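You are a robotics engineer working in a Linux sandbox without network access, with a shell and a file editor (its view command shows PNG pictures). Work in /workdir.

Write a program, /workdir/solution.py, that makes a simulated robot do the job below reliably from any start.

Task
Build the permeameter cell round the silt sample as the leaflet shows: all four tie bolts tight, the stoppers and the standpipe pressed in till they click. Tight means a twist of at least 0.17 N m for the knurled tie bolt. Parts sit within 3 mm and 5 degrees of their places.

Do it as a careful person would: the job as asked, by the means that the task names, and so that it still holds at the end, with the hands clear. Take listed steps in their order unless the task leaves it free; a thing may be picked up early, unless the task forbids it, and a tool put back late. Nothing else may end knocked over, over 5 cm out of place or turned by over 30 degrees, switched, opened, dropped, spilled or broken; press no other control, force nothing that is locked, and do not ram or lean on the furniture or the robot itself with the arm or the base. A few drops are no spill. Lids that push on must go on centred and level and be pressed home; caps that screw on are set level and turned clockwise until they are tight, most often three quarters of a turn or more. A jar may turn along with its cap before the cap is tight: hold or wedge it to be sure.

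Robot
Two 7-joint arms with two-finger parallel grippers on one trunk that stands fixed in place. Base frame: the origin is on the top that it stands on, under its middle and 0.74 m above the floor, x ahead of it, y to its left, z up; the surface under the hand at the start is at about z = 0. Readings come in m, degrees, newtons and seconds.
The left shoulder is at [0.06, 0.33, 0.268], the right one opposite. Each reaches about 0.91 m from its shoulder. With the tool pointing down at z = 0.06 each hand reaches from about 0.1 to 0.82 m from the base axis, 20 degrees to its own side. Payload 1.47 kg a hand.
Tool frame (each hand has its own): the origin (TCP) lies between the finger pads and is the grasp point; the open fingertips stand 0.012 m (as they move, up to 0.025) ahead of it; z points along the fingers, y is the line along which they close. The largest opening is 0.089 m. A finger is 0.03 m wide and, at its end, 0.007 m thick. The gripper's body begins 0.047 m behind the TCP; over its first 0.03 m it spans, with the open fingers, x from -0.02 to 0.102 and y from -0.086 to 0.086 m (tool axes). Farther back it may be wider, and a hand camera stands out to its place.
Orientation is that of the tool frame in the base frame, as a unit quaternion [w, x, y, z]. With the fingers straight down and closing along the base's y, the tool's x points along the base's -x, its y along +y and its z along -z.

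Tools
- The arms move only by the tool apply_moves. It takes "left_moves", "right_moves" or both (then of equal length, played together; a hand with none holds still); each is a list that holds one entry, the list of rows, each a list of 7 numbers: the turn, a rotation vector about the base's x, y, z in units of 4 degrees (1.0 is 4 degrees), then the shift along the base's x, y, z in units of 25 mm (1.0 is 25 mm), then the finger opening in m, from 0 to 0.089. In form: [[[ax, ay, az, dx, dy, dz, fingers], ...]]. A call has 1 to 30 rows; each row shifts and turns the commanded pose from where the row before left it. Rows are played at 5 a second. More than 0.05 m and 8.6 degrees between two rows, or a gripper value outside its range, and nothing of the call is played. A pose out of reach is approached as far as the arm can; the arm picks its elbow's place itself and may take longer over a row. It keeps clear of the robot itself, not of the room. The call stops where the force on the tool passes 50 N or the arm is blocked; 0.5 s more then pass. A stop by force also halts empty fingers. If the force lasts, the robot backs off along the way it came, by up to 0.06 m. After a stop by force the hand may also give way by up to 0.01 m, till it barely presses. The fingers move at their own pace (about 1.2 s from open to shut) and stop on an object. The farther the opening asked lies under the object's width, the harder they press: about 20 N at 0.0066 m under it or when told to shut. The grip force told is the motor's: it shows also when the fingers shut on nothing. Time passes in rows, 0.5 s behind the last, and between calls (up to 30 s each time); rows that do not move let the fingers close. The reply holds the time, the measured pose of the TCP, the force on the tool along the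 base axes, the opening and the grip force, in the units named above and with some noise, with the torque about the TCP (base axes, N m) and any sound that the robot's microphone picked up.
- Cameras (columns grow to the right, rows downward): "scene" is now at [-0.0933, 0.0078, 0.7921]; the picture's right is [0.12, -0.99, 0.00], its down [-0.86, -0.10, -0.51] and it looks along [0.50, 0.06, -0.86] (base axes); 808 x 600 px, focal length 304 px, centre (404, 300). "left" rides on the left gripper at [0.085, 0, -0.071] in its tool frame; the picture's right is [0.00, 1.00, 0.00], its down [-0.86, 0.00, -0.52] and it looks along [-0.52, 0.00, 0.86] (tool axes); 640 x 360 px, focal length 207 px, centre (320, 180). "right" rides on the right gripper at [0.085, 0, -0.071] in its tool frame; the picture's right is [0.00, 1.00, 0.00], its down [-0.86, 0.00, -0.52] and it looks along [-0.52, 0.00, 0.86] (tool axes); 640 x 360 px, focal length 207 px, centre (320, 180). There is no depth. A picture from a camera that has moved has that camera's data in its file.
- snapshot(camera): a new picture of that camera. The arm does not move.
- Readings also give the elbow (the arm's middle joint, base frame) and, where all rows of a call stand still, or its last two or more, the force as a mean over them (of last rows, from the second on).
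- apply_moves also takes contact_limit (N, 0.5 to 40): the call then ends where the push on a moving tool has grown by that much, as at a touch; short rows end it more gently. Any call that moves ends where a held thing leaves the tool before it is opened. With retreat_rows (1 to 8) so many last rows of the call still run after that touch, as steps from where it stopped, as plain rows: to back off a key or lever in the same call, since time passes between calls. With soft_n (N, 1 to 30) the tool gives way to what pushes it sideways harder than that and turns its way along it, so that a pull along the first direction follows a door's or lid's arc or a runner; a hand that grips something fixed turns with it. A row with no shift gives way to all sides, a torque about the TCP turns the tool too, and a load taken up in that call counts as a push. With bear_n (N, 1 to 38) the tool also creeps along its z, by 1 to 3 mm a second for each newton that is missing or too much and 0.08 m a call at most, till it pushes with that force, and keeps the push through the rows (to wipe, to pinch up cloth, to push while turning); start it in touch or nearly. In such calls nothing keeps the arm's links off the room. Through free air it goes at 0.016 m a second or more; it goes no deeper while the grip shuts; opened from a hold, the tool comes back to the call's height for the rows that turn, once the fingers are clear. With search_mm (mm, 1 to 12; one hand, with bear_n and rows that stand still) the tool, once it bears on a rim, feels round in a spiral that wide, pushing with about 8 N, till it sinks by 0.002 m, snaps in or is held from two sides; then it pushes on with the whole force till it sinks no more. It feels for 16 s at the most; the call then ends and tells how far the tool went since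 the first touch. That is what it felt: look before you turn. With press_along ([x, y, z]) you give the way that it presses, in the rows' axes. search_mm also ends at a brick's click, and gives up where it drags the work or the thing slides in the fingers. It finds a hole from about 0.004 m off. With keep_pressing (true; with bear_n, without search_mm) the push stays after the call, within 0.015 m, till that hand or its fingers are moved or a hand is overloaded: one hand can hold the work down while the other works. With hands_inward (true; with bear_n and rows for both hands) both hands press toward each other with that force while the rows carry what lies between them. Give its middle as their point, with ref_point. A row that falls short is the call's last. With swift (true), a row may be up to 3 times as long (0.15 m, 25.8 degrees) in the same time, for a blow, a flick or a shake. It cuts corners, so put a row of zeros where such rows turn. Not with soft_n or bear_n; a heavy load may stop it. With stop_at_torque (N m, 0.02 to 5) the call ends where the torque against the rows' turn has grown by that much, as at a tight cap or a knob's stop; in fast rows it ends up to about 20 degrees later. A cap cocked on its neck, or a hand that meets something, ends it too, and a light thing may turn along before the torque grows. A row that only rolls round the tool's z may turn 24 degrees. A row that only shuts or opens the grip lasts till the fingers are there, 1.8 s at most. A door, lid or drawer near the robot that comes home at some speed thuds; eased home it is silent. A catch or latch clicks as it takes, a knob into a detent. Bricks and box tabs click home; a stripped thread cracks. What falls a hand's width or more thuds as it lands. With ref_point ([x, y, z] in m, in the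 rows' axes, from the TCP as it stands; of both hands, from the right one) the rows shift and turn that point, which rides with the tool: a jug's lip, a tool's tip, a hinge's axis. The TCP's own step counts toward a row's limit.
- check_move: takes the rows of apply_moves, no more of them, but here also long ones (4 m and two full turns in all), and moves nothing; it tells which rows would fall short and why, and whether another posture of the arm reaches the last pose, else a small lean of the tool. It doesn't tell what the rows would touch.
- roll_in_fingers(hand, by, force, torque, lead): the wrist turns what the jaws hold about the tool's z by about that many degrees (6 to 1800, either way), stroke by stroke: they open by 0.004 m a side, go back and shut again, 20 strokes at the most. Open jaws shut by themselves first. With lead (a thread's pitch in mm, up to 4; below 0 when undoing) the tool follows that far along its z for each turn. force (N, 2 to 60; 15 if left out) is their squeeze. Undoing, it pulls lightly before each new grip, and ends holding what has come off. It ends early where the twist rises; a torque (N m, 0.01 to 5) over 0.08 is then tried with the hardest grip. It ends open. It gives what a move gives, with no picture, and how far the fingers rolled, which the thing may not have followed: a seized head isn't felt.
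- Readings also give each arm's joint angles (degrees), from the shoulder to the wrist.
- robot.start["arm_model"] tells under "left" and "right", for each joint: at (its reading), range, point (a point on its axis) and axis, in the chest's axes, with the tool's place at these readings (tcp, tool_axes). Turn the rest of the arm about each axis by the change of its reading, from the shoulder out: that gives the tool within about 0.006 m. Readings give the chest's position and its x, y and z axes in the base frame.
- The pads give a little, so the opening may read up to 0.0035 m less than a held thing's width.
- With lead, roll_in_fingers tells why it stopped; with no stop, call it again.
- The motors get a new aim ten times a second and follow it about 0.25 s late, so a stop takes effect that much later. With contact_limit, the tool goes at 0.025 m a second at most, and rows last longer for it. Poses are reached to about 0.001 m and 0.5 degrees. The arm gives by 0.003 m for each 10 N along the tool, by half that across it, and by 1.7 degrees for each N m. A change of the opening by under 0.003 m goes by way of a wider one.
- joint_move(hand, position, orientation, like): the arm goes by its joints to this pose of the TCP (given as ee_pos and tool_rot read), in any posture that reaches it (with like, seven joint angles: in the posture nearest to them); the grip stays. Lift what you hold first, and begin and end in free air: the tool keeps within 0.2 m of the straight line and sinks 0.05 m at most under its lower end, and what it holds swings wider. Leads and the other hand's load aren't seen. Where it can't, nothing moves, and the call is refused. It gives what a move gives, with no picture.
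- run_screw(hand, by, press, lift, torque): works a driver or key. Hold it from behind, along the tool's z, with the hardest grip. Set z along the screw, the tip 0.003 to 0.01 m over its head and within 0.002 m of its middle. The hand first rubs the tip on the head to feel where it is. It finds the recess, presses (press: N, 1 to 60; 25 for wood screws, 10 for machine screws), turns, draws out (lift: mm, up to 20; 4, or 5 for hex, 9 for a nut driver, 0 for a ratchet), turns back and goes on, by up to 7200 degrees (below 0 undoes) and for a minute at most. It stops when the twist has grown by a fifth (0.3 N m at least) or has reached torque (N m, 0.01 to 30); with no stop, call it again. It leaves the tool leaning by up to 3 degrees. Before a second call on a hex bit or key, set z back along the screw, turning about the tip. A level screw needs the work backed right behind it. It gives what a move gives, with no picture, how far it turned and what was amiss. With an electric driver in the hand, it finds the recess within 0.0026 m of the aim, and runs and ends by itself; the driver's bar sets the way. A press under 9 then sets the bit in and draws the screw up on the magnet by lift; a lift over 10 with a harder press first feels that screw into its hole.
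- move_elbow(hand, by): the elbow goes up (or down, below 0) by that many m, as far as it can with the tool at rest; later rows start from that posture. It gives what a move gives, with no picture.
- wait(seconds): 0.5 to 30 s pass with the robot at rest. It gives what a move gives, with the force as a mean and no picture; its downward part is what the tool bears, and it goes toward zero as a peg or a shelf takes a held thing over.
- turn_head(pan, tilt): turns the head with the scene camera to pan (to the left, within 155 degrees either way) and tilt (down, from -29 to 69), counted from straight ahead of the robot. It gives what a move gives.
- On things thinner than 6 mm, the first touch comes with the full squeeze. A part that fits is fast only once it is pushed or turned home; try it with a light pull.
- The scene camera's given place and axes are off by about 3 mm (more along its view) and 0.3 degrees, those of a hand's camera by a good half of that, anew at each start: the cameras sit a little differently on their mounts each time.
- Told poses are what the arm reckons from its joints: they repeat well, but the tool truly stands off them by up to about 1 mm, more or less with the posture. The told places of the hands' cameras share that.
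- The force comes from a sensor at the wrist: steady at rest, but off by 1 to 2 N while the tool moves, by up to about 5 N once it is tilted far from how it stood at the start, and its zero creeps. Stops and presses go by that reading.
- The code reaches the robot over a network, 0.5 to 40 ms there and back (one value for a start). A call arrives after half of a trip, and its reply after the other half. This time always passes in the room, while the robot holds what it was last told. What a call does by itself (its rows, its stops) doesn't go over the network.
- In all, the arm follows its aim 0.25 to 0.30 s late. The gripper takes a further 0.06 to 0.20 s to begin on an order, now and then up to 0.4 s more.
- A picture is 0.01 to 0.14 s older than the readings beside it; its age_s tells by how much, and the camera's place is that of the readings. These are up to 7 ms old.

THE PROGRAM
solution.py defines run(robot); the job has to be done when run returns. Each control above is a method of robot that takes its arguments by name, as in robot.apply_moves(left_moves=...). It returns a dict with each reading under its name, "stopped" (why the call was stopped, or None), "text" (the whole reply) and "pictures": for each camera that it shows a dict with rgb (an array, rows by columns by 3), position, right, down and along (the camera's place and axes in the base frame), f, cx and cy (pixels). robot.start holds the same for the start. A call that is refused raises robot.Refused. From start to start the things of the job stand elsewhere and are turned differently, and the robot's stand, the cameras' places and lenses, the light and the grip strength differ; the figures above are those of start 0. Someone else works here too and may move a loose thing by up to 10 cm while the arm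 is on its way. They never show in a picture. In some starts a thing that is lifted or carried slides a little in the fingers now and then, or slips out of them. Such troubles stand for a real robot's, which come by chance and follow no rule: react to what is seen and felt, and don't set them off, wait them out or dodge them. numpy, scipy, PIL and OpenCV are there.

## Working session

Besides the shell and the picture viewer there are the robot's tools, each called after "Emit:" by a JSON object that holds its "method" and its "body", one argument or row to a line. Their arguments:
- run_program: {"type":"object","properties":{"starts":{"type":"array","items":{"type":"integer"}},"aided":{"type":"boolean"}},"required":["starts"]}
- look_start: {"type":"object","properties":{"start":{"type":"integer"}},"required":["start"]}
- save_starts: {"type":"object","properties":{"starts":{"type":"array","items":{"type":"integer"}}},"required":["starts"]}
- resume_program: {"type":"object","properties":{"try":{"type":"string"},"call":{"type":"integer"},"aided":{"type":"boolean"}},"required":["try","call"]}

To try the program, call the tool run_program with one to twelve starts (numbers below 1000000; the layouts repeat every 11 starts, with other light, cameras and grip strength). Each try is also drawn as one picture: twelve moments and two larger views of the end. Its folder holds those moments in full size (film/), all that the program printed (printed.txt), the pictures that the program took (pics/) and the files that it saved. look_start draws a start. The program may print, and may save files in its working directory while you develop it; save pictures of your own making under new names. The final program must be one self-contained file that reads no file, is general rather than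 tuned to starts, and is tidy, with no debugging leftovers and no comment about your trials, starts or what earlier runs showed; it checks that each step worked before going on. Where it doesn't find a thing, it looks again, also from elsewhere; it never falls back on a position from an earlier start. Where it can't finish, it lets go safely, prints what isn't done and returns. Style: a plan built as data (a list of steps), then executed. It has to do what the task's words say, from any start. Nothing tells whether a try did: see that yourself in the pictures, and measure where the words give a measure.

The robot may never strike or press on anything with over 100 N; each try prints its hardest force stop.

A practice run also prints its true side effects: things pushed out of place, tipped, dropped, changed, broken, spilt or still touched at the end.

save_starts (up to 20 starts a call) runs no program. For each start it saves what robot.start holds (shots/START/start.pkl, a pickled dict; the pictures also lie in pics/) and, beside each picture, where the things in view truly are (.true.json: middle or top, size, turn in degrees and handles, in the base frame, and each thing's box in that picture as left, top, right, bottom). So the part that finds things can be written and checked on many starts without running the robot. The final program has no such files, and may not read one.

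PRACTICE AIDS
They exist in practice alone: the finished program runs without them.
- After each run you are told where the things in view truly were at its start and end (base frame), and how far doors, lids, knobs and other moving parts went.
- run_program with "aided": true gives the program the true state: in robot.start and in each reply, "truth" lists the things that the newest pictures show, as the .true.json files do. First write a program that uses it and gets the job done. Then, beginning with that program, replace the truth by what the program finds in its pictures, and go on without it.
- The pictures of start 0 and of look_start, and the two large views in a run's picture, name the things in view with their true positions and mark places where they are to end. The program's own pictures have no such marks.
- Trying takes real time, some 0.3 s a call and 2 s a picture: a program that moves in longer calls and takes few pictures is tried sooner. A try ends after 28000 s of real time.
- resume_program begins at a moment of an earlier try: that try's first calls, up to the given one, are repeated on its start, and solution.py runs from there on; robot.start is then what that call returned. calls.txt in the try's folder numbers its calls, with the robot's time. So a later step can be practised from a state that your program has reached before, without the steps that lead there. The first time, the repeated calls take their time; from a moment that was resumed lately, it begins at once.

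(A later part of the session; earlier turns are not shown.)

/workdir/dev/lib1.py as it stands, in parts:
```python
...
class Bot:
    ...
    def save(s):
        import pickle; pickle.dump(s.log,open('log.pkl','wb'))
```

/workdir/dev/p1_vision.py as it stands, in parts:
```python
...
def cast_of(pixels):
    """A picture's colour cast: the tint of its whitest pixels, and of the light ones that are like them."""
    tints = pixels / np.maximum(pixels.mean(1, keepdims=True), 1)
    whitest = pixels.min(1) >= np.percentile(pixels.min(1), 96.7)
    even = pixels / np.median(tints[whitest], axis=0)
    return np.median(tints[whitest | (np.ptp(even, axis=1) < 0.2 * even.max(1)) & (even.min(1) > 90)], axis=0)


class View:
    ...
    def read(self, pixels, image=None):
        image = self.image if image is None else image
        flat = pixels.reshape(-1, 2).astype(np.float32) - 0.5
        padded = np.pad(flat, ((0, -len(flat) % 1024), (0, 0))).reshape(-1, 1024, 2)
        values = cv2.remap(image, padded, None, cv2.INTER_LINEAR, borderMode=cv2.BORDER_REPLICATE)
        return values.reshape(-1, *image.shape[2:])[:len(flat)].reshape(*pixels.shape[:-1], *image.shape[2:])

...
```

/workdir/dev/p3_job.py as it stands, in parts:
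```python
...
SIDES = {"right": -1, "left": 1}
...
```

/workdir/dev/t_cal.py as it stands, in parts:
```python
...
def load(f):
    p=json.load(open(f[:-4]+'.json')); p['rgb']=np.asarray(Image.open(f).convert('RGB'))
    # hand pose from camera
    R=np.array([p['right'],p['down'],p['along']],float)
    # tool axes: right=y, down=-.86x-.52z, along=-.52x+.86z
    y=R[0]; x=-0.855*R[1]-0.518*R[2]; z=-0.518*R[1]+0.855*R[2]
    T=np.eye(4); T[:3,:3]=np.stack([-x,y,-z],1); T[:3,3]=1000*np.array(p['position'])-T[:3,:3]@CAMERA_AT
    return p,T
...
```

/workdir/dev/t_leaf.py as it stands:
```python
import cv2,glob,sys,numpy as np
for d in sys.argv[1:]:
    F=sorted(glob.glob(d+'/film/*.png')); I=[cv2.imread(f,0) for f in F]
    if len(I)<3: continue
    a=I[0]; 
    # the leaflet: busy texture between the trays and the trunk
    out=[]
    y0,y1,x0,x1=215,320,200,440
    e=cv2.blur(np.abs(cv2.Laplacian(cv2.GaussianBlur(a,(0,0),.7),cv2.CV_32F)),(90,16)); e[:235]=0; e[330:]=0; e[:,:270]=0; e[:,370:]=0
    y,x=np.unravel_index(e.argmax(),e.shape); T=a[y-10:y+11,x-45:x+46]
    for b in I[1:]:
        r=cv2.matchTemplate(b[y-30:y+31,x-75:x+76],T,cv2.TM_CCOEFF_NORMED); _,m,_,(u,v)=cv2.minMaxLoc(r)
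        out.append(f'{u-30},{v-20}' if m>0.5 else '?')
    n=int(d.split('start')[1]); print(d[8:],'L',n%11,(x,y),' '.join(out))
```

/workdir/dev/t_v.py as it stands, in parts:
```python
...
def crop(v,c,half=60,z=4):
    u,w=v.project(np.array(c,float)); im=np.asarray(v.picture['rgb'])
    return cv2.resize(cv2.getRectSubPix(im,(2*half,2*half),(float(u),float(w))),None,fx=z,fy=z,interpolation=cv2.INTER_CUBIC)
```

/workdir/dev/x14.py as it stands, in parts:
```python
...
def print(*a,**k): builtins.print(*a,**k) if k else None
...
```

View /tmp/m.png

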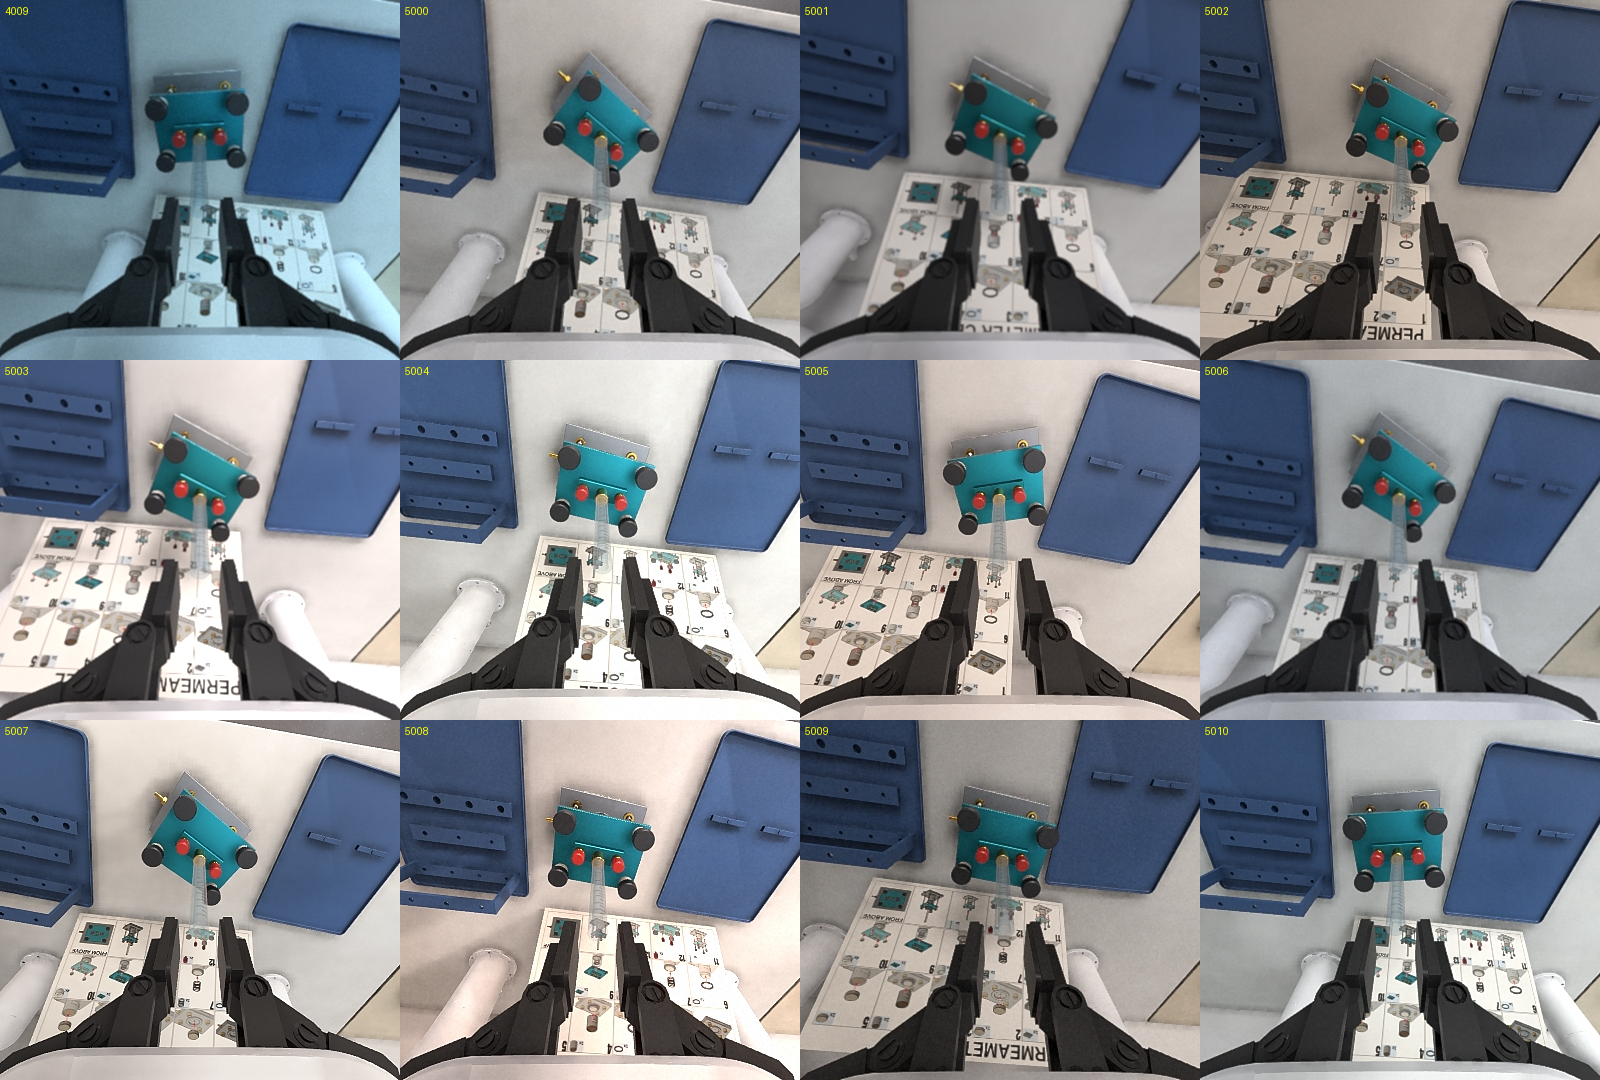

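View /tmp/r.png

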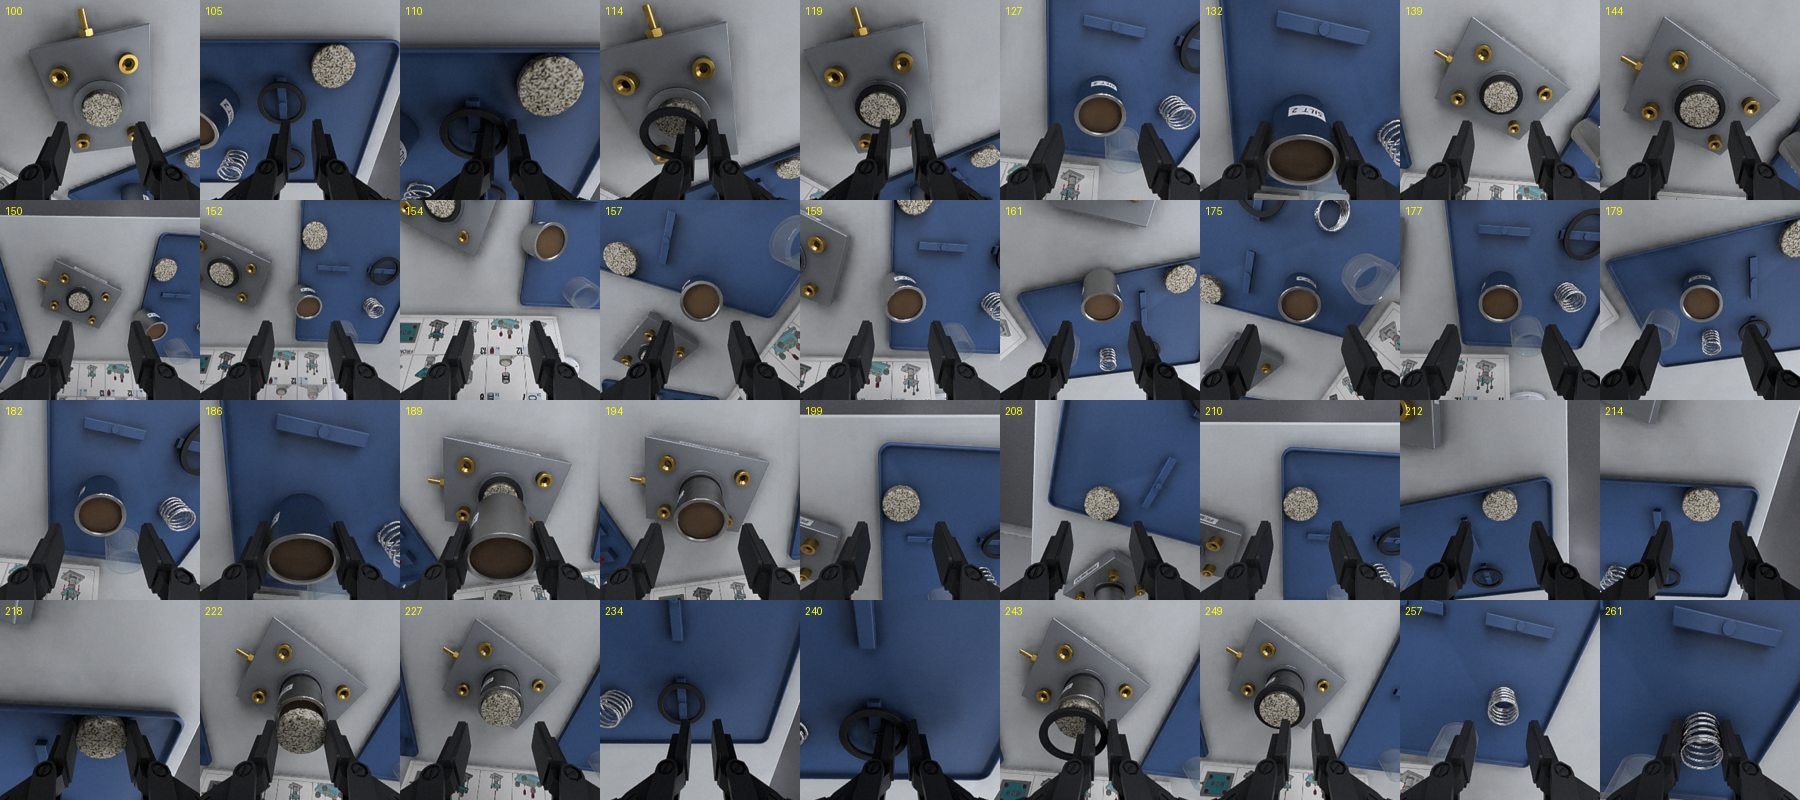

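Emit:
{"method": "save_starts", "body": {
  "starts": [6000,6001,6002,6003,6004,6005,6006,6007,6008,6009,6010,6011,6012,6013,6014,6015,6016,6017,6018,6019]
}}

```text
shots/6000: start.pkl, pics/000_scene.true.json, pics/000_right.true.json, pics/000_left.true.json
shots/6001: start.pkl, pics/000_scene.true.json, pics/000_right.true.json, pics/000_left.true.json
shots/6002: start.pkl, pics/000_scene.true.json, pics/000_right.true.json, pics/000_left.true.json
shots/6003: start.pkl, pics/000_scene.true.json, pics/000_right.true.json, pics/000_left.true.json
shots/6004: start.pkl, pics/000_scene.true.json, pics/000_right.true.json, pics/000_left.true.json
shots/6005: start.pkl, pics/000_scene.true.json, pics/000_right.true.json, pics/000_left.true.json
shots/6006: start.pkl, pics/000_scene.true.json, pics/000_right.true.json, pics/000_left.true.json
shots/6007: start.pkl, pics/000_scene.true.json, pics/000_right.true.json, pics/000_left.true.json
shots/6008: start.pkl, pics/000_scene.true.json, pics/000_right.true.json, pics/000_left.true.json
shots/6009: start.pkl, pics/000_scene.true.json, pics/000_right.true.json, pics/000_left.true.json
shots/6010: start.pkl, pics/000_scene.true.json, pics/000_right.true.json, pics/000_left.true.json
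shots/6011: start.pkl, pics/000_scene.true.json, pics/000_right.true.json, pics/000_left.true.json
shots/6012: start.pkl, pics/000_scene.true.json, pics/000_right.true.json, pics/000_left.true.json
shots/6013: start.pkl, pics/000_scene.true.json, pics/000_right.true.json, pics/000_left.true.json
shots/6014: start.pkl, pics/000_scene.true.json, pics/000_right.true.json, pics/000_left.true.json
shots/6015: start.pkl, pics/000_scene.true.json, pics/000_right.true.json, pics/000_left.true.json
shots/6016: start.pkl, pics/000_scene.true.json, pics/000_right.true.json, pics/000_left.true.json
shots/6017: start.pkl, pics/000_scene.true.json, pics/000_right.true.json, pics/000_left.true.json
shots/6018: start.pkl, pics/000_scene.true.json, pics/000_right.true.json, pics/000_left.true.json
shots/6019: start.pkl, pics/000_scene.true.json, pics/000_right.true.json, pics/000_left.true.json
```

Emit:
{"method": "save_starts", "body": {
  "starts": [6020,6021,6022,6023,6024,6025,6026,6027,6028,6029,6030,6031,6032,6033,6034,6035,6036,6037,6038,6039]
}}

```text
shots/6020: start.pkl, pics/000_scene.true.json, pics/000_right.true.json, pics/000_left.true.json
shots/6021: start.pkl, pics/000_scene.true.json, pics/000_right.true.json, pics/000_left.true.json
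shots/6022: start.pkl, pics/000_scene.true.json, pics/000_right.true.json, pics/000_left.true.json
shots/6023: start.pkl, pics/000_scene.true.json, pics/000_right.true.json, pics/000_left.true.json
shots/6024: start.pkl, pics/000_scene.true.json, pics/000_right.true.json, pics/000_left.true.json
shots/6025: start.pkl, pics/000_scene.true.json, pics/000_right.true.json, pics/000_left.true.json
shots/6026: start.pkl, pics/000_scene.true.json, pics/000_right.true.json, pics/000_left.true.json
shots/6027: start.pkl, pics/000_scene.true.json, pics/000_right.true.json, pics/000_left.true.json
shots/6028: start.pkl, pics/000_scene.true.json, pics/000_right.true.json, pics/000_left.true.json
shots/6029: start.pkl, pics/000_scene.true.json, pics/000_right.true.json, pics/000_left.true.json
shots/6030: start.pkl, pics/000_scene.true.json, pics/000_right.true.json, pics/000_left.true.json
shots/6031: start.pkl, pics/000_scene.true.json, pics/000_right.true.json, pics/000_left.true.json
shots/6032: start.pkl, pics/000_scene.true.json, pics/000_right.true.json, pics/000_left.true.json
shots/6033: start.pkl, pics/000_scene.true.json, pics/000_right.true.json, pics/000_left.true.json
shots/6034: start.pkl, pics/000_scene.true.json, pics/000_right.true.json, pics/000_left.true.json
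shots/6035: start.pkl, pics/000_scene.true.json, pics/000_right.true.json, pics/000_left.true.json
shots/6036: start.pkl, pics/000_scene.true.json, pics/000_right.true.json, pics/000_left.true.json
shots/6037: start.pkl, pics/000_scene.true.json, pics/000_right.true.json, pics/000_left.true.json
shots/6038: start.pkl, pics/000_scene.true.json, pics/000_right.true.json, pics/000_left.true.json
shots/6039: start.pkl, pics/000_scene.true.json, pics/000_right.true.json, pics/000_left.true.json
```

```bash
cd /workdir/dev; cat > t_x.py <<'E'
exec(open('t_v.py').read())
import glob
from PIL import Image, ImageDraw
def stats(rgb):
    rgb=np.asarray(rgb,np.float32); some=rgb[::4,::4].reshape(-1,3); c=cast_of(some[some.max(1)<250]); g=rgb.mean(2)
    gr=np.hypot(*np.gradient(cv2.GaussianBlur(g,(0,0),0.5))); gs=np.hypot(*np.gradient(cv2.GaussianBlur(g,(0,0),2.5)))
    noise=np.median(abs(g-cv2.GaussianBlur(g,(0,0),1.5)))
    return [(c[0]-c[2])/2,c[1]-1,np.percentile(g,92),(some.max(1)>=254).mean(),np.percentile(gr,99.5)/np.percentile(gs,99.5),noise]
R={}
for d in sorted(glob.glob('../shots/60??')):
    s=pickle.load(open(d+'/start.pkl','rb'))
    for c in SIDES: R[d[-4:]+c[0]]=stats(s['pictures'][c]['rgb'])
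T={}
for f in glob.glob('../runs/0[234]*/pics/000_left.png')+glob.glob('../runs/0[234]*/pics/000_right.png'): T[f]=stats(Image.open(f).convert('RGB'))
T=np.array(list(T.values())); K=list(R); A=np.array([R[k] for k in K])
for j,n in enumerate(['warm','green','white','clipped','sharp','noise']):
    o=np.argsort(A[:,j]); print(n,'tried %.2f..%.2f'%(T[:,j].min(),T[:,j].max()),'|',[(K[i],round(float(A[i,j]),2)) for i in [*o[:3],*o[-3:]]])
W=Image.new('RGB',(1800,600))
for r,(d,a) in enumerate([('042_start5009',6),('041_start5001',6),('042_start5010',6)]):
    fs=sorted(glob.glob(f'../runs/{d}/pics/*_right.png'),key=lambda f:int(f.split('/')[-1].split('_')[0]))[4:13]
    for k,f in enumerate(fs):
        i=Image.open(f).convert('RGB').crop((140,0,500,360)).resize((200,200)); ImageDraw.Draw(i).text((5,5),d[-4:]+' '+f.split('/')[-1][:3],fill=(255,255,0)); W.paste(i,(k*200,r*200))
W.save('/tmp/r.png')
E
python3 t_x.py
```

```text
warm tried -0.14..0.11 | [('6018r', -0.06), ('6026r', -0.04), ('6000l', -0.04), ('6012r', 0.09), ('6003l', 0.1), ('6007l', 0.11)]
green tried -0.02..0.04 | [('6007l', -0.02), ('6023r', -0.02), ('6036l', -0.02), ('6021l', 0.01), ('6000r', 0.01), ('6018r', 0.04)]
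white tried 137.00..255.00 | [('6026l', 151.0), ('6028l', 165.33), ('6037l', 166.0), ('6002r', 235.33), ('6036r', 241.0), ('6014r', 243.67)]
clipped tried 0.00..0.18 | [('6000r', 0.0), ('6000l', 0.0), ('6001r', 0.0), ('6014r', 0.05), ('6004l', 0.05), ('6036r', 0.06)]
sharp tried 2.18..3.96 | [('6000l', 2.2), ('6010l', 2.25), ('6000r', 2.28), ('6029r', 3.77), ('6024l', 3.79), ('6030l', 3.79)]
noise tried 0.54..2.01 | [('6033r', 0.52), ('6037r', 0.59), ('6028l', 0.6), ('6032r', 1.85), ('6007r', 1.85), ('6004l', 1.89)]
```

View /tmp/r.png

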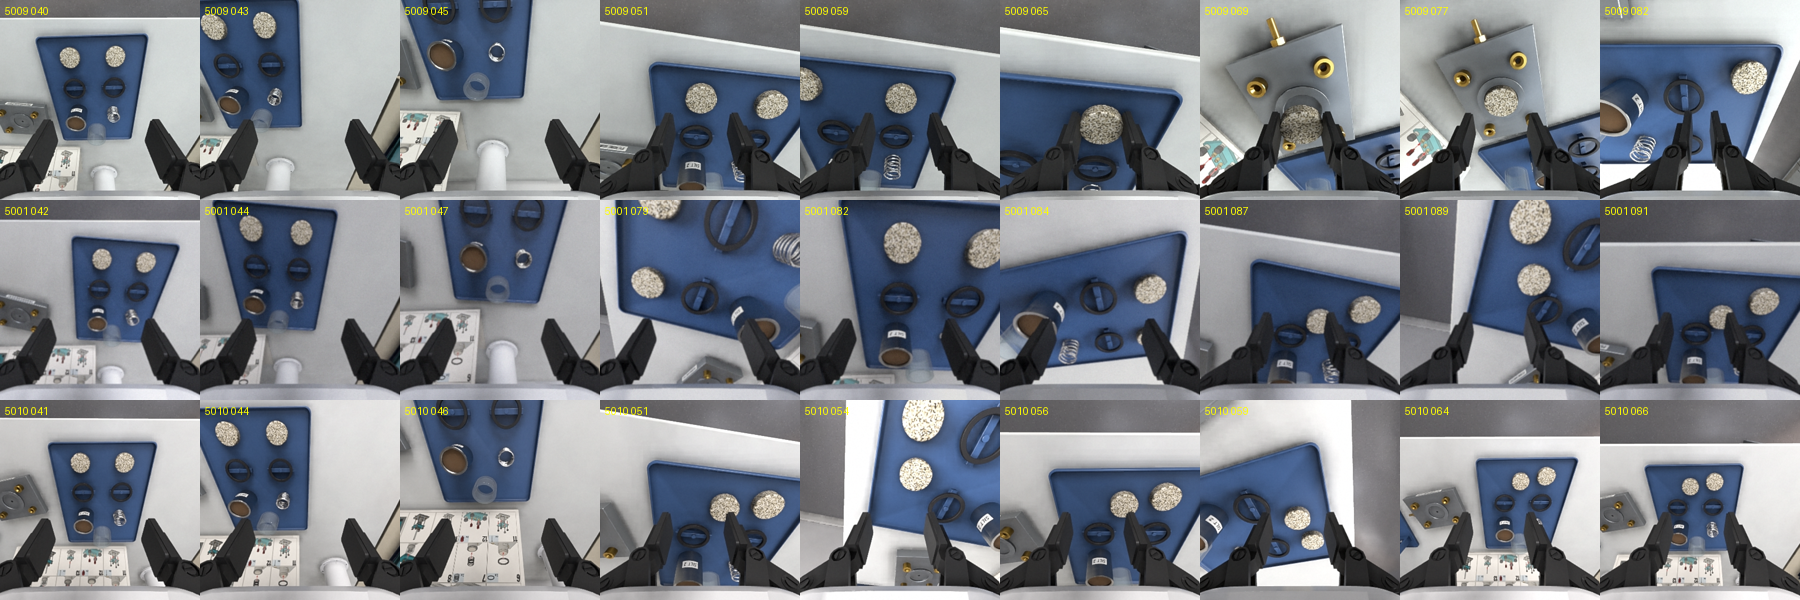

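Emit:
{"method": "run_program", "body": {
  "starts": [6000,6007,6026,6018,6036]
}}

```text
start 6000: the program ran to its end; ended at 1034 s after 494 calls; force stops 0; side effects: none; picture: runs/045_start6000/film.png
truly, at the start (base frame, m): permeameter base middle [0.473, 0.179, 0.017], turned 102.0 degrees; porous stone middle [0.577, -0.027, 0.011], turned 91.0 degrees; rubber gasket middle [0.499, -0.028, 0.015], turned 91.0 degrees; sample ring middle [0.417, -0.029, 0.032], turned 91.0 degrees; porous stone middle [0.578, -0.131, 0.011], turned 91.0 degrees; rubber gasket middle [0.5, -0.132, 0.015], turned 91.0 degrees; cell spring middle [0.418, -0.133, 0.021], turned 91.0 degrees; cell collar middle [0.339, -0.082, 0.026], turned 91.0 degrees; cell head plate middle [0.567, 0.419, 0.023], turned 91.0 degrees; bolt bush middle [0.478, 0.336, 0.013], turned 91.0 degrees; bolt bush middle [0.477, 0.39, 0.013], turned 91.0 degrees; bolt bush middle [0.476, 0.444, 0.013], turned 91.0 degrees; bolt bush middle [0.475, 0.498, 0.013], turned 91.0 degrees; knurled tie bolt middle [0.344, 0.334, 0.078], turned 91.0 degrees; knurled tie bolt middle [0.343, 0.388, 0.078], turned 91.0 degrees; knurled tie bolt middle [0.342, 0.442, 0.078], turned 91.0 degrees
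truly, at the end (base frame, m): permeameter base middle [0.473, 0.179, 0.017], turned 102.0 degrees; rubber gasket middle [0.475, 0.168, 0.027], turned -62.0 degrees; sample ring middle [0.475, 0.167, 0.058], turned 97.0 degrees; porous stone middle [0.475, 0.167, 0.088], turned -8.0 degrees; rubber gasket middle [0.475, 0.168, 0.088], turned -43.0 degrees; cell collar middle [0.475, 0.166, 0.113], turned 105.0 degrees; cell head plate middle [0.475, 0.167, 0.148], turned -79.0 degrees; bolt bush middle [0.432, 0.206, 0.146], turned 78.0 degrees; bolt bush middle [0.517, 0.129, 0.146], turned 79.0 degrees; bolt bush middle [0.451, 0.115, 0.146], turned 98.0 degrees; bolt bush middle [0.499, 0.219, 0.146], turned 102.0 degrees; knurled tie bolt middle [0.499, 0.22, 0.099], turned -160.0 degrees; knurled tie bolt middle [0.451, 0.116, 0.099], turned -179.0 degrees; knurled tie bolt middle [0.432, 0.206, 0.099], turned -176.0 degrees; knurled tie bolt middle [0.518, 0.13, 0.099], turned 162.0 degrees; bleed stopper middle [0.48, 0.143, 0.171], turned 38.0 degrees
The cell is built.

start 6007: the program ran to its end; ended at 1148 s after 554 calls; force stops 0; side effects: none; picture: runs/045_start6007/film.png
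truly, at the start (base frame, m): permeameter base middle [0.515, -0.032, 0.017], turned 64.0 degrees; porous stone middle [0.594, -0.262, 0.011], turned 87.0 degrees; rubber gasket middle [0.516, -0.258, 0.015], turned 87.0 degrees; sample ring middle [0.434, -0.254, 0.032], turned 87.0 degrees; porous stone middle [0.589, -0.366, 0.011], turned 87.0 degrees; rubber gasket middle [0.511, -0.362, 0.015], turned 87.0 degrees; cell spring middle [0.429, -0.358, 0.021], turned 87.0 degrees; cell collar middle [0.354, -0.302, 0.026], turned 87.0 degrees; cell head plate middle [0.575, 0.238, 0.023], turned 88.0 degrees; bolt bush middle [0.483, 0.16, 0.013], turned 88.0 degrees; bolt bush middle [0.484, 0.214, 0.013], turned 88.0 degrees; bolt bush middle [0.486, 0.268, 0.013], turned 88.0 degrees; bolt bush middle [0.488, 0.322, 0.013], turned 88.0 degrees; knurled tie bolt middle [0.349, 0.165, 0.078], turned 88.0 degrees; knurled tie bolt middle [0.35, 0.219, 0.078], turned 88.0 degrees; knurled tie bolt middle [0.352, 0.272, 0.078], turned 88.0 degrees
truly, at the end (base frame, m): permeameter base middle [0.515, -0.031, 0.017], turned 64.0 degrees; porous stone middle [0.511, -0.041, 0.088], turned -139.0 degrees; rubber gasket middle [0.51, -0.041, 0.027], turned 49.0 degrees; sample ring middle [0.51, -0.041, 0.058], turned 64.0 degrees; rubber gasket middle [0.511, -0.04, 0.088], turned 6.0 degrees; cell collar middle [0.51, -0.041, 0.113], turned 86.0 degrees; cell head plate middle [0.511, -0.041, 0.148], turned 64.0 degrees; bolt bush middle [0.521, -0.097, 0.146], turned 49.0 degrees; bolt bush middle [0.5, 0.015, 0.146], turned 41.0 degrees; bolt bush middle [0.46, -0.067, 0.146], turned 81.0 degrees; knurled tie bolt middle [0.52, -0.097, 0.099], turned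 -3.0 degrees; knurled tie bolt middle [0.5, 0.015, 0.099], turned -14.0 degrees; knurled tie bolt middle [0.561, -0.015, 0.099], turned -1.0 degrees; knurled tie bolt middle [0.459, -0.068, 0.099], turned 0.0 degrees; bleed stopper middle [0.522, -0.019, 0.171], turned -2.0 degrees; bleed stopper middle [0.5, -0.062, 0.171], turned 67.0 degrees
lay the lower stone: the fingers met something on their way round the porous stone
The cell is built.

start 6026: the program ran to its end; ended at 993 s after 464 calls; force stops 0; side effects: none; picture: runs/045_start6026/film.png
truly, at the start (base frame, m): permeameter base middle [0.415, -0.042, 0.017], turned 72.0 degrees; porous stone middle [0.586, -0.263, 0.011], turned 93.0 degrees; rubber gasket middle [0.508, -0.267, 0.015], turned 93.0 degrees; sample ring middle [0.426, -0.271, 0.032], turned 93.0 degrees; porous stone middle [0.591, -0.367, 0.011], turned 93.0 degrees; rubber gasket middle [0.513, -0.371, 0.015], turned 93.0 degrees; cell spring middle [0.431, -0.375, 0.021], turned 93.0 degrees; cell collar middle [0.35, -0.326, 0.026], turned 93.0 degrees; cell head plate middle [0.57, 0.205, 0.023], turned 90.0 degrees; bolt bush middle [0.481, 0.124, 0.013], turned 90.0 degrees; bolt bush middle [0.48, 0.178, 0.013], turned 90.0 degrees; bolt bush middle [0.48, 0.232, 0.013], turned 90.0 degrees; bolt bush middle [0.48, 0.286, 0.013], turned 90.0 degrees; knurled tie bolt middle [0.347, 0.123, 0.078], turned 90.0 degrees; knurled tie bolt middle [0.346, 0.177, 0.078], turned 90.0 degrees; knurled tie bolt middle [0.346, 0.231, 0.078], turned 90.0 degrees
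truly, at the end (base frame, m): permeameter base middle [0.415, -0.042, 0.017], turned 72.0 degrees; rubber gasket middle [0.411, -0.052, 0.027], turned 58.0 degrees; sample ring middle [0.411, -0.053, 0.058], turned 72.0 degrees; porous stone middle [0.412, -0.053, 0.088], turned 93.0 degrees; rubber gasket middle [0.412, -0.052, 0.088], turned 6.0 degrees; cell collar middle [0.411, -0.053, 0.113], turned 93.0 degrees; cell head plate middle [0.411, -0.053, 0.148], turned 72.0 degrees; bolt bush middle [0.429, -0.107, 0.146], turned 50.0 degrees; bolt bush middle [0.365, -0.086, 0.146], turned 95.0 degrees; bolt bush middle [0.458, -0.019, 0.146], turned 99.0 degrees; knurled tie bolt middle [0.393, 0.002, 0.099], turned 32.0 degrees; knurled tie bolt middle [0.429, -0.106, 0.099], turned 5.0 degrees; knurled tie bolt middle [0.365, -0.085, 0.099], turned 0.0 degrees; knurled tie bolt middle [0.458, -0.019, 0.099], turned 9.0 degrees; bleed stopper middle [0.404, -0.076, 0.171], turned 120.0 degrees; bleed stopper middle [0.418, -0.03, 0.171], turned 172.0 degrees
The cell is built.

start 6018: the program ran to its end; ended at 1040 s after 497 calls; force stops 0; side effects: none; picture: runs/045_start6018/film.png
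truly, at the start (base frame, m): permeameter base middle [0.515, -0.032, 0.017], turned 64.0 degrees; porous stone middle [0.594, -0.262, 0.011], turned 87.0 degrees; rubber gasket middle [0.516, -0.258, 0.015], turned 87.0 degrees; sample ring middle [0.434, -0.254, 0.032], turned 87.0 degrees; porous stone middle [0.589, -0.366, 0.011], turned 87.0 degrees; rubber gasket middle [0.511, -0.362, 0.015], turned 87.0 degrees; cell spring middle [0.429, -0.358, 0.021], turned 87.0 degrees; cell collar middle [0.354, -0.302, 0.026], turned 87.0 degrees; cell head plate middle [0.575, 0.238, 0.023], turned 88.0 degrees; bolt bush middle [0.483, 0.16, 0.013], turned 88.0 degrees; bolt bush middle [0.485, 0.214, 0.013], turned 88.0 degrees; bolt bush middle [0.486, 0.268, 0.013], turned 88.0 degrees; bolt bush middle [0.488, 0.322, 0.013], turned 88.0 degrees; knurled tie bolt middle [0.349, 0.164, 0.078], turned 88.0 degrees; knurled tie bolt middle [0.351, 0.218, 0.078], turned 88.0 degrees; knurled tie bolt middle [0.352, 0.272, 0.078], turned 88.0 degrees
truly, at the end (base frame, m): permeameter base middle [0.515, -0.032, 0.017], turned 63.0 degrees; rubber gasket middle [0.509, -0.041, 0.027], turned 50.0 degrees; sample ring middle [0.51, -0.04, 0.058], turned 63.0 degrees; rubber gasket middle [0.511, -0.04, 0.088], turned 4.0 degrees; cell collar middle [0.51, -0.041, 0.113], turned 85.0 degrees; cell head plate middle [0.51, -0.042, 0.148], turned 63.0 degrees; bolt bush middle [0.52, -0.098, 0.146], turned 40.0 degrees; bolt bush middle [0.561, -0.016, 0.146], turned 86.0 degrees; bolt bush middle [0.459, -0.067, 0.146], turned 86.0 degrees; knurled tie bolt middle [0.52, -0.098, 0.099], turned -20.0 degrees; knurled tie bolt middle [0.5, 0.015, 0.099], turned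 -11.0 degrees; knurled tie bolt middle [0.561, -0.016, 0.099], turned -1.0 degrees; knurled tie bolt middle [0.459, -0.067, 0.099], turned -2.0 degrees; bleed stopper middle [0.521, -0.02, 0.171], turned 110.0 degrees; bleed stopper middle [0.5, -0.063, 0.171], turned 163.0 degrees; standpipe middle [0.51, -0.042, 0.233], turned 88.0 degrees
The cell is built.

start 6036: the program ran to its end; ended at 1076 s after 499 calls; force stops 0; side effects: none; picture: runs/045_start6036/film.png
truly, at the start (base frame, m): permeameter base middle [0.453, -0.074, 0.017], turned 71.0 degrees; porous stone middle [0.588, -0.299, 0.011], turned 91.0 degrees; rubber gasket middle [0.51, -0.301, 0.015], turned 91.0 degrees; sample ring middle [0.428, -0.303, 0.032], turned 91.0 degrees; porous stone middle [0.591, -0.403, 0.011], turned 91.0 degrees; rubber gasket middle [0.513, -0.405, 0.015], turned 91.0 degrees; cell spring middle [0.431, -0.407, 0.021], turned 91.0 degrees; cell collar middle [0.352, -0.357, 0.026], turned 91.0 degrees; cell head plate middle [0.575, 0.265, 0.023], turned 89.0 degrees; bolt bush middle [0.483, 0.186, 0.013], turned 89.0 degrees; bolt bush middle [0.484, 0.24, 0.013], turned 89.0 degrees; bolt bush middle [0.485, 0.294, 0.013], turned 89.0 degrees; bolt bush middle [0.487, 0.348, 0.013], turned 89.0 degrees; knurled tie bolt middle [0.349, 0.189, 0.078], turned 89.0 degrees; knurled tie bolt middle [0.35, 0.243, 0.078], turned 89.0 degrees; knurled tie bolt middle [0.351, 0.297, 0.078], turned 89.0 degrees
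truly, at the end (base frame, m): permeameter base middle [0.453, -0.074, 0.017], turned 71.0 degrees; rubber gasket middle [0.449, -0.085, 0.027], turned 57.0 degrees; sample ring middle [0.45, -0.084, 0.058], turned 71.0 degrees; porous stone middle [0.451, -0.084, 0.088], turned 64.0 degrees; rubber gasket middle [0.45, -0.084, 0.088], turned 5.0 degrees; cell collar middle [0.451, -0.084, 0.113], turned 87.0 degrees; cell head plate middle [0.451, -0.084, 0.148], turned 71.0 degrees; bolt bush middle [0.467, -0.139, 0.146], turned 46.0 degrees; bolt bush middle [0.497, -0.052, 0.146], turned 93.0 degrees; bolt bush middle [0.403, -0.117, 0.146], turned 94.0 degrees; knurled tie bolt middle [0.467, -0.139, 0.099], turned -24.0 degrees; knurled tie bolt middle [0.433, -0.03, 0.099], turned -34.0 degrees; knurled tie bolt middle [0.497, -0.052, 0.099], turned -3.0 degrees; knurled tie bolt middle [0.403, -0.117, 0.099], turned 177.0 degrees; bleed stopper middle [0.459, -0.062, 0.171], turned 118.0 degrees; bleed stopper middle [0.443, -0.107, 0.171], turned 81.0 degrees
lay the upper stone: the fingers did not get the porous stone
lay the upper stone: the porous stone is not where it was
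The cell is built.
```

```bash
cd /workdir; cmp solution.py dev/final_041.py && echo same; wc -l solution.py; ls -d runs/045_*; ls runs/045_start6000; ls runs/045_start6000/film; cd dev; timeout 200 python3 t_leaf.py ../runs/045_* 2>&1 | tail -20
```

```text
same
1851 solution.py
runs/045_start6000
runs/045_start6007
runs/045_start6018
runs/045_start6026
runs/045_start6036
calls.txt
film
film.png
pics
printed.txt
solution.py
00_0s.png
01_42s.png
02_66s.png
03_129s.png
04_185s.png
05_255s.png
06_317s.png
07_445s.png
08_621s.png
09_810s.png
10_914s.png
11_1034s.png
045_start6000 L 5 (np.int64(335), np.int64(286)) 0,0 0,0 0,0 0,0 0,0 0,0 0,0 0,0 0,0 0,0 0,0
045_start6007 L 1 (np.int64(346), np.int64(257)) 0,0 0,0 0,0 0,0 0,0 0,0 0,0 0,0 0,0 0,0 0,0
045_start6018 L 1 (np.int64(333), np.int64(250)) 0,0 0,0 0,0 0,0 0,0 0,0 0,0 0,0 0,0 0,0 0,0
045_start6026 L 9 (np.int64(291), np.int64(256)) 0,0 0,0 0,0 0,0 0,0 0,0 0,0 0,0 0,0 -1,0 0,0
045_start6036 L 8 (np.int64(303), np.int64(249)) 0,0 0,0 0,0 0,0 0,0 0,0 0,0 0,0 0,0 0,0 0,0
```

```bash
cd /workdir; for d in runs/045_*; do echo "== $d"; tail -4 $d/printed.txt; ls $d/pics/*left*.png | tail -1; done; grep -nE "open\(|np\.load|pickle|imread|truth|imwrite|\.save\(" solution.py
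```

```text
== runs/045_start6000
The cell is built.
runs/045_start6000/pics/544_left.png
== runs/045_start6007
lay the lower stone: the fingers met something on their way round the porous stone
The cell is built.
runs/045_start6007/pics/608_left.png
== runs/045_start6018
The cell is built.
runs/045_start6018/pics/550_left.png
== runs/045_start6026
The cell is built.
runs/045_start6026/pics/513_left.png
== runs/045_start6036
lay the upper stone: the fingers did not get the porous stone
lay the upper stone: the porous stone is not where it was
The cell is built.
runs/045_start6036/pics/550_left.png
```

```bash
cd /workdir; python3 - <<'E'
from PIL import Image, ImageDraw
import glob
ds=sorted(glob.glob('runs/045_*'))
W=Image.new('RGB',(640*3,360*2),'white')
for i,d in enumerate(ds):
    p=sorted(glob.glob(d+'/pics/*_left.png'))[-1]
    im=Image.open(p).convert('RGB')
    ImageDraw.Draw(im).text((5,5),d.split('_')[-1],fill=(255,0,0))
    W.paste(im,((i%3)*640,(i//3)*360))
W.save('dev/last5.png')
E
for d in runs/045_*; do cmp $d/solution.py solution.py && echo same; done
```

```text
same
same
same
same
same
```

View /workdir/dev/last5.png

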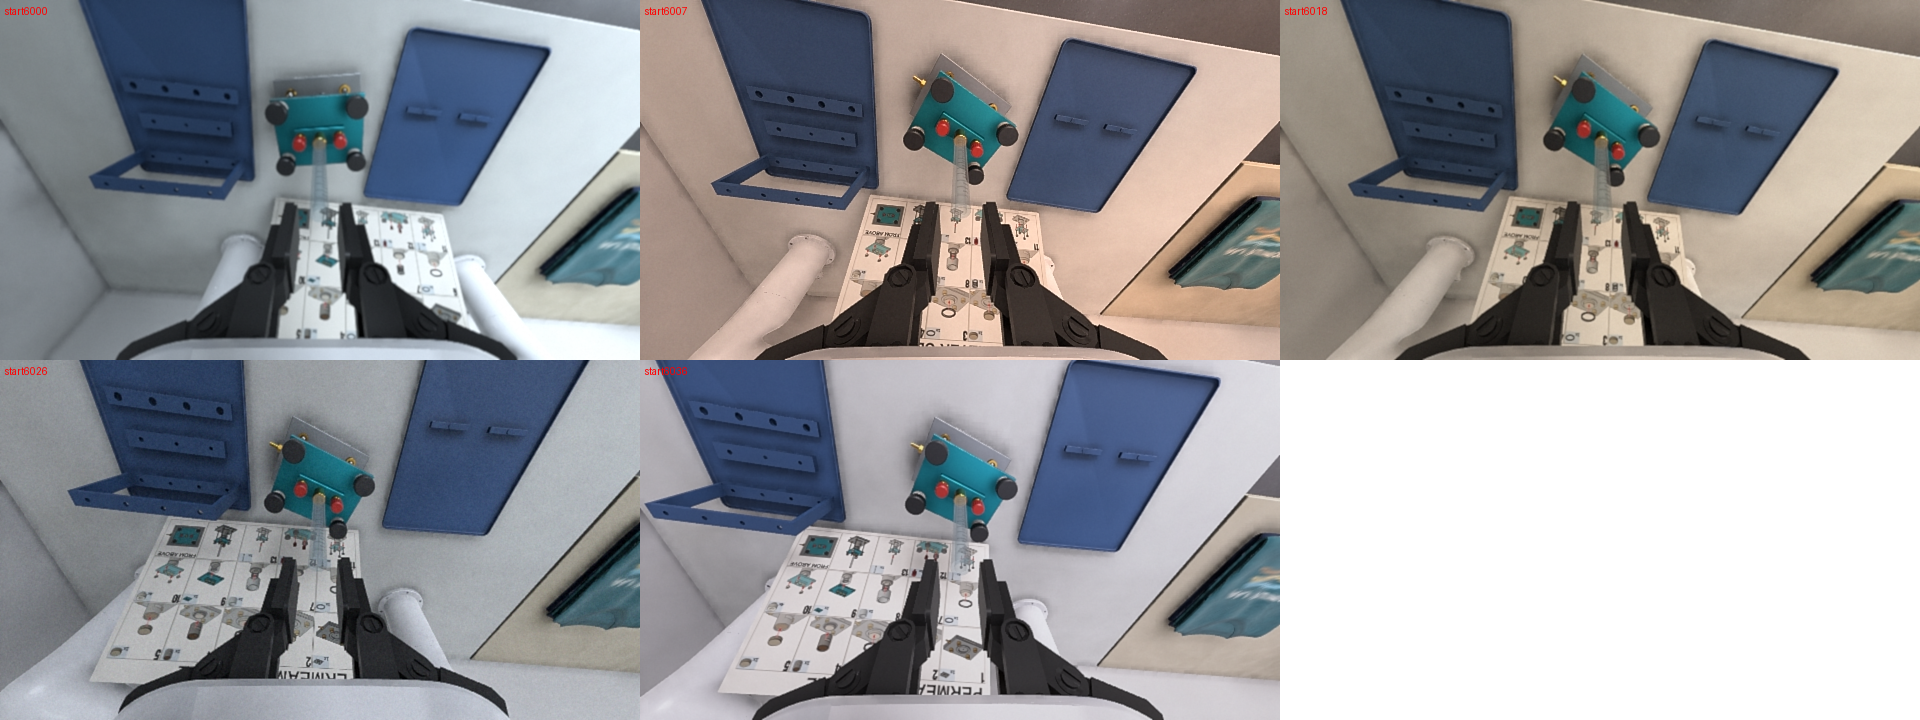

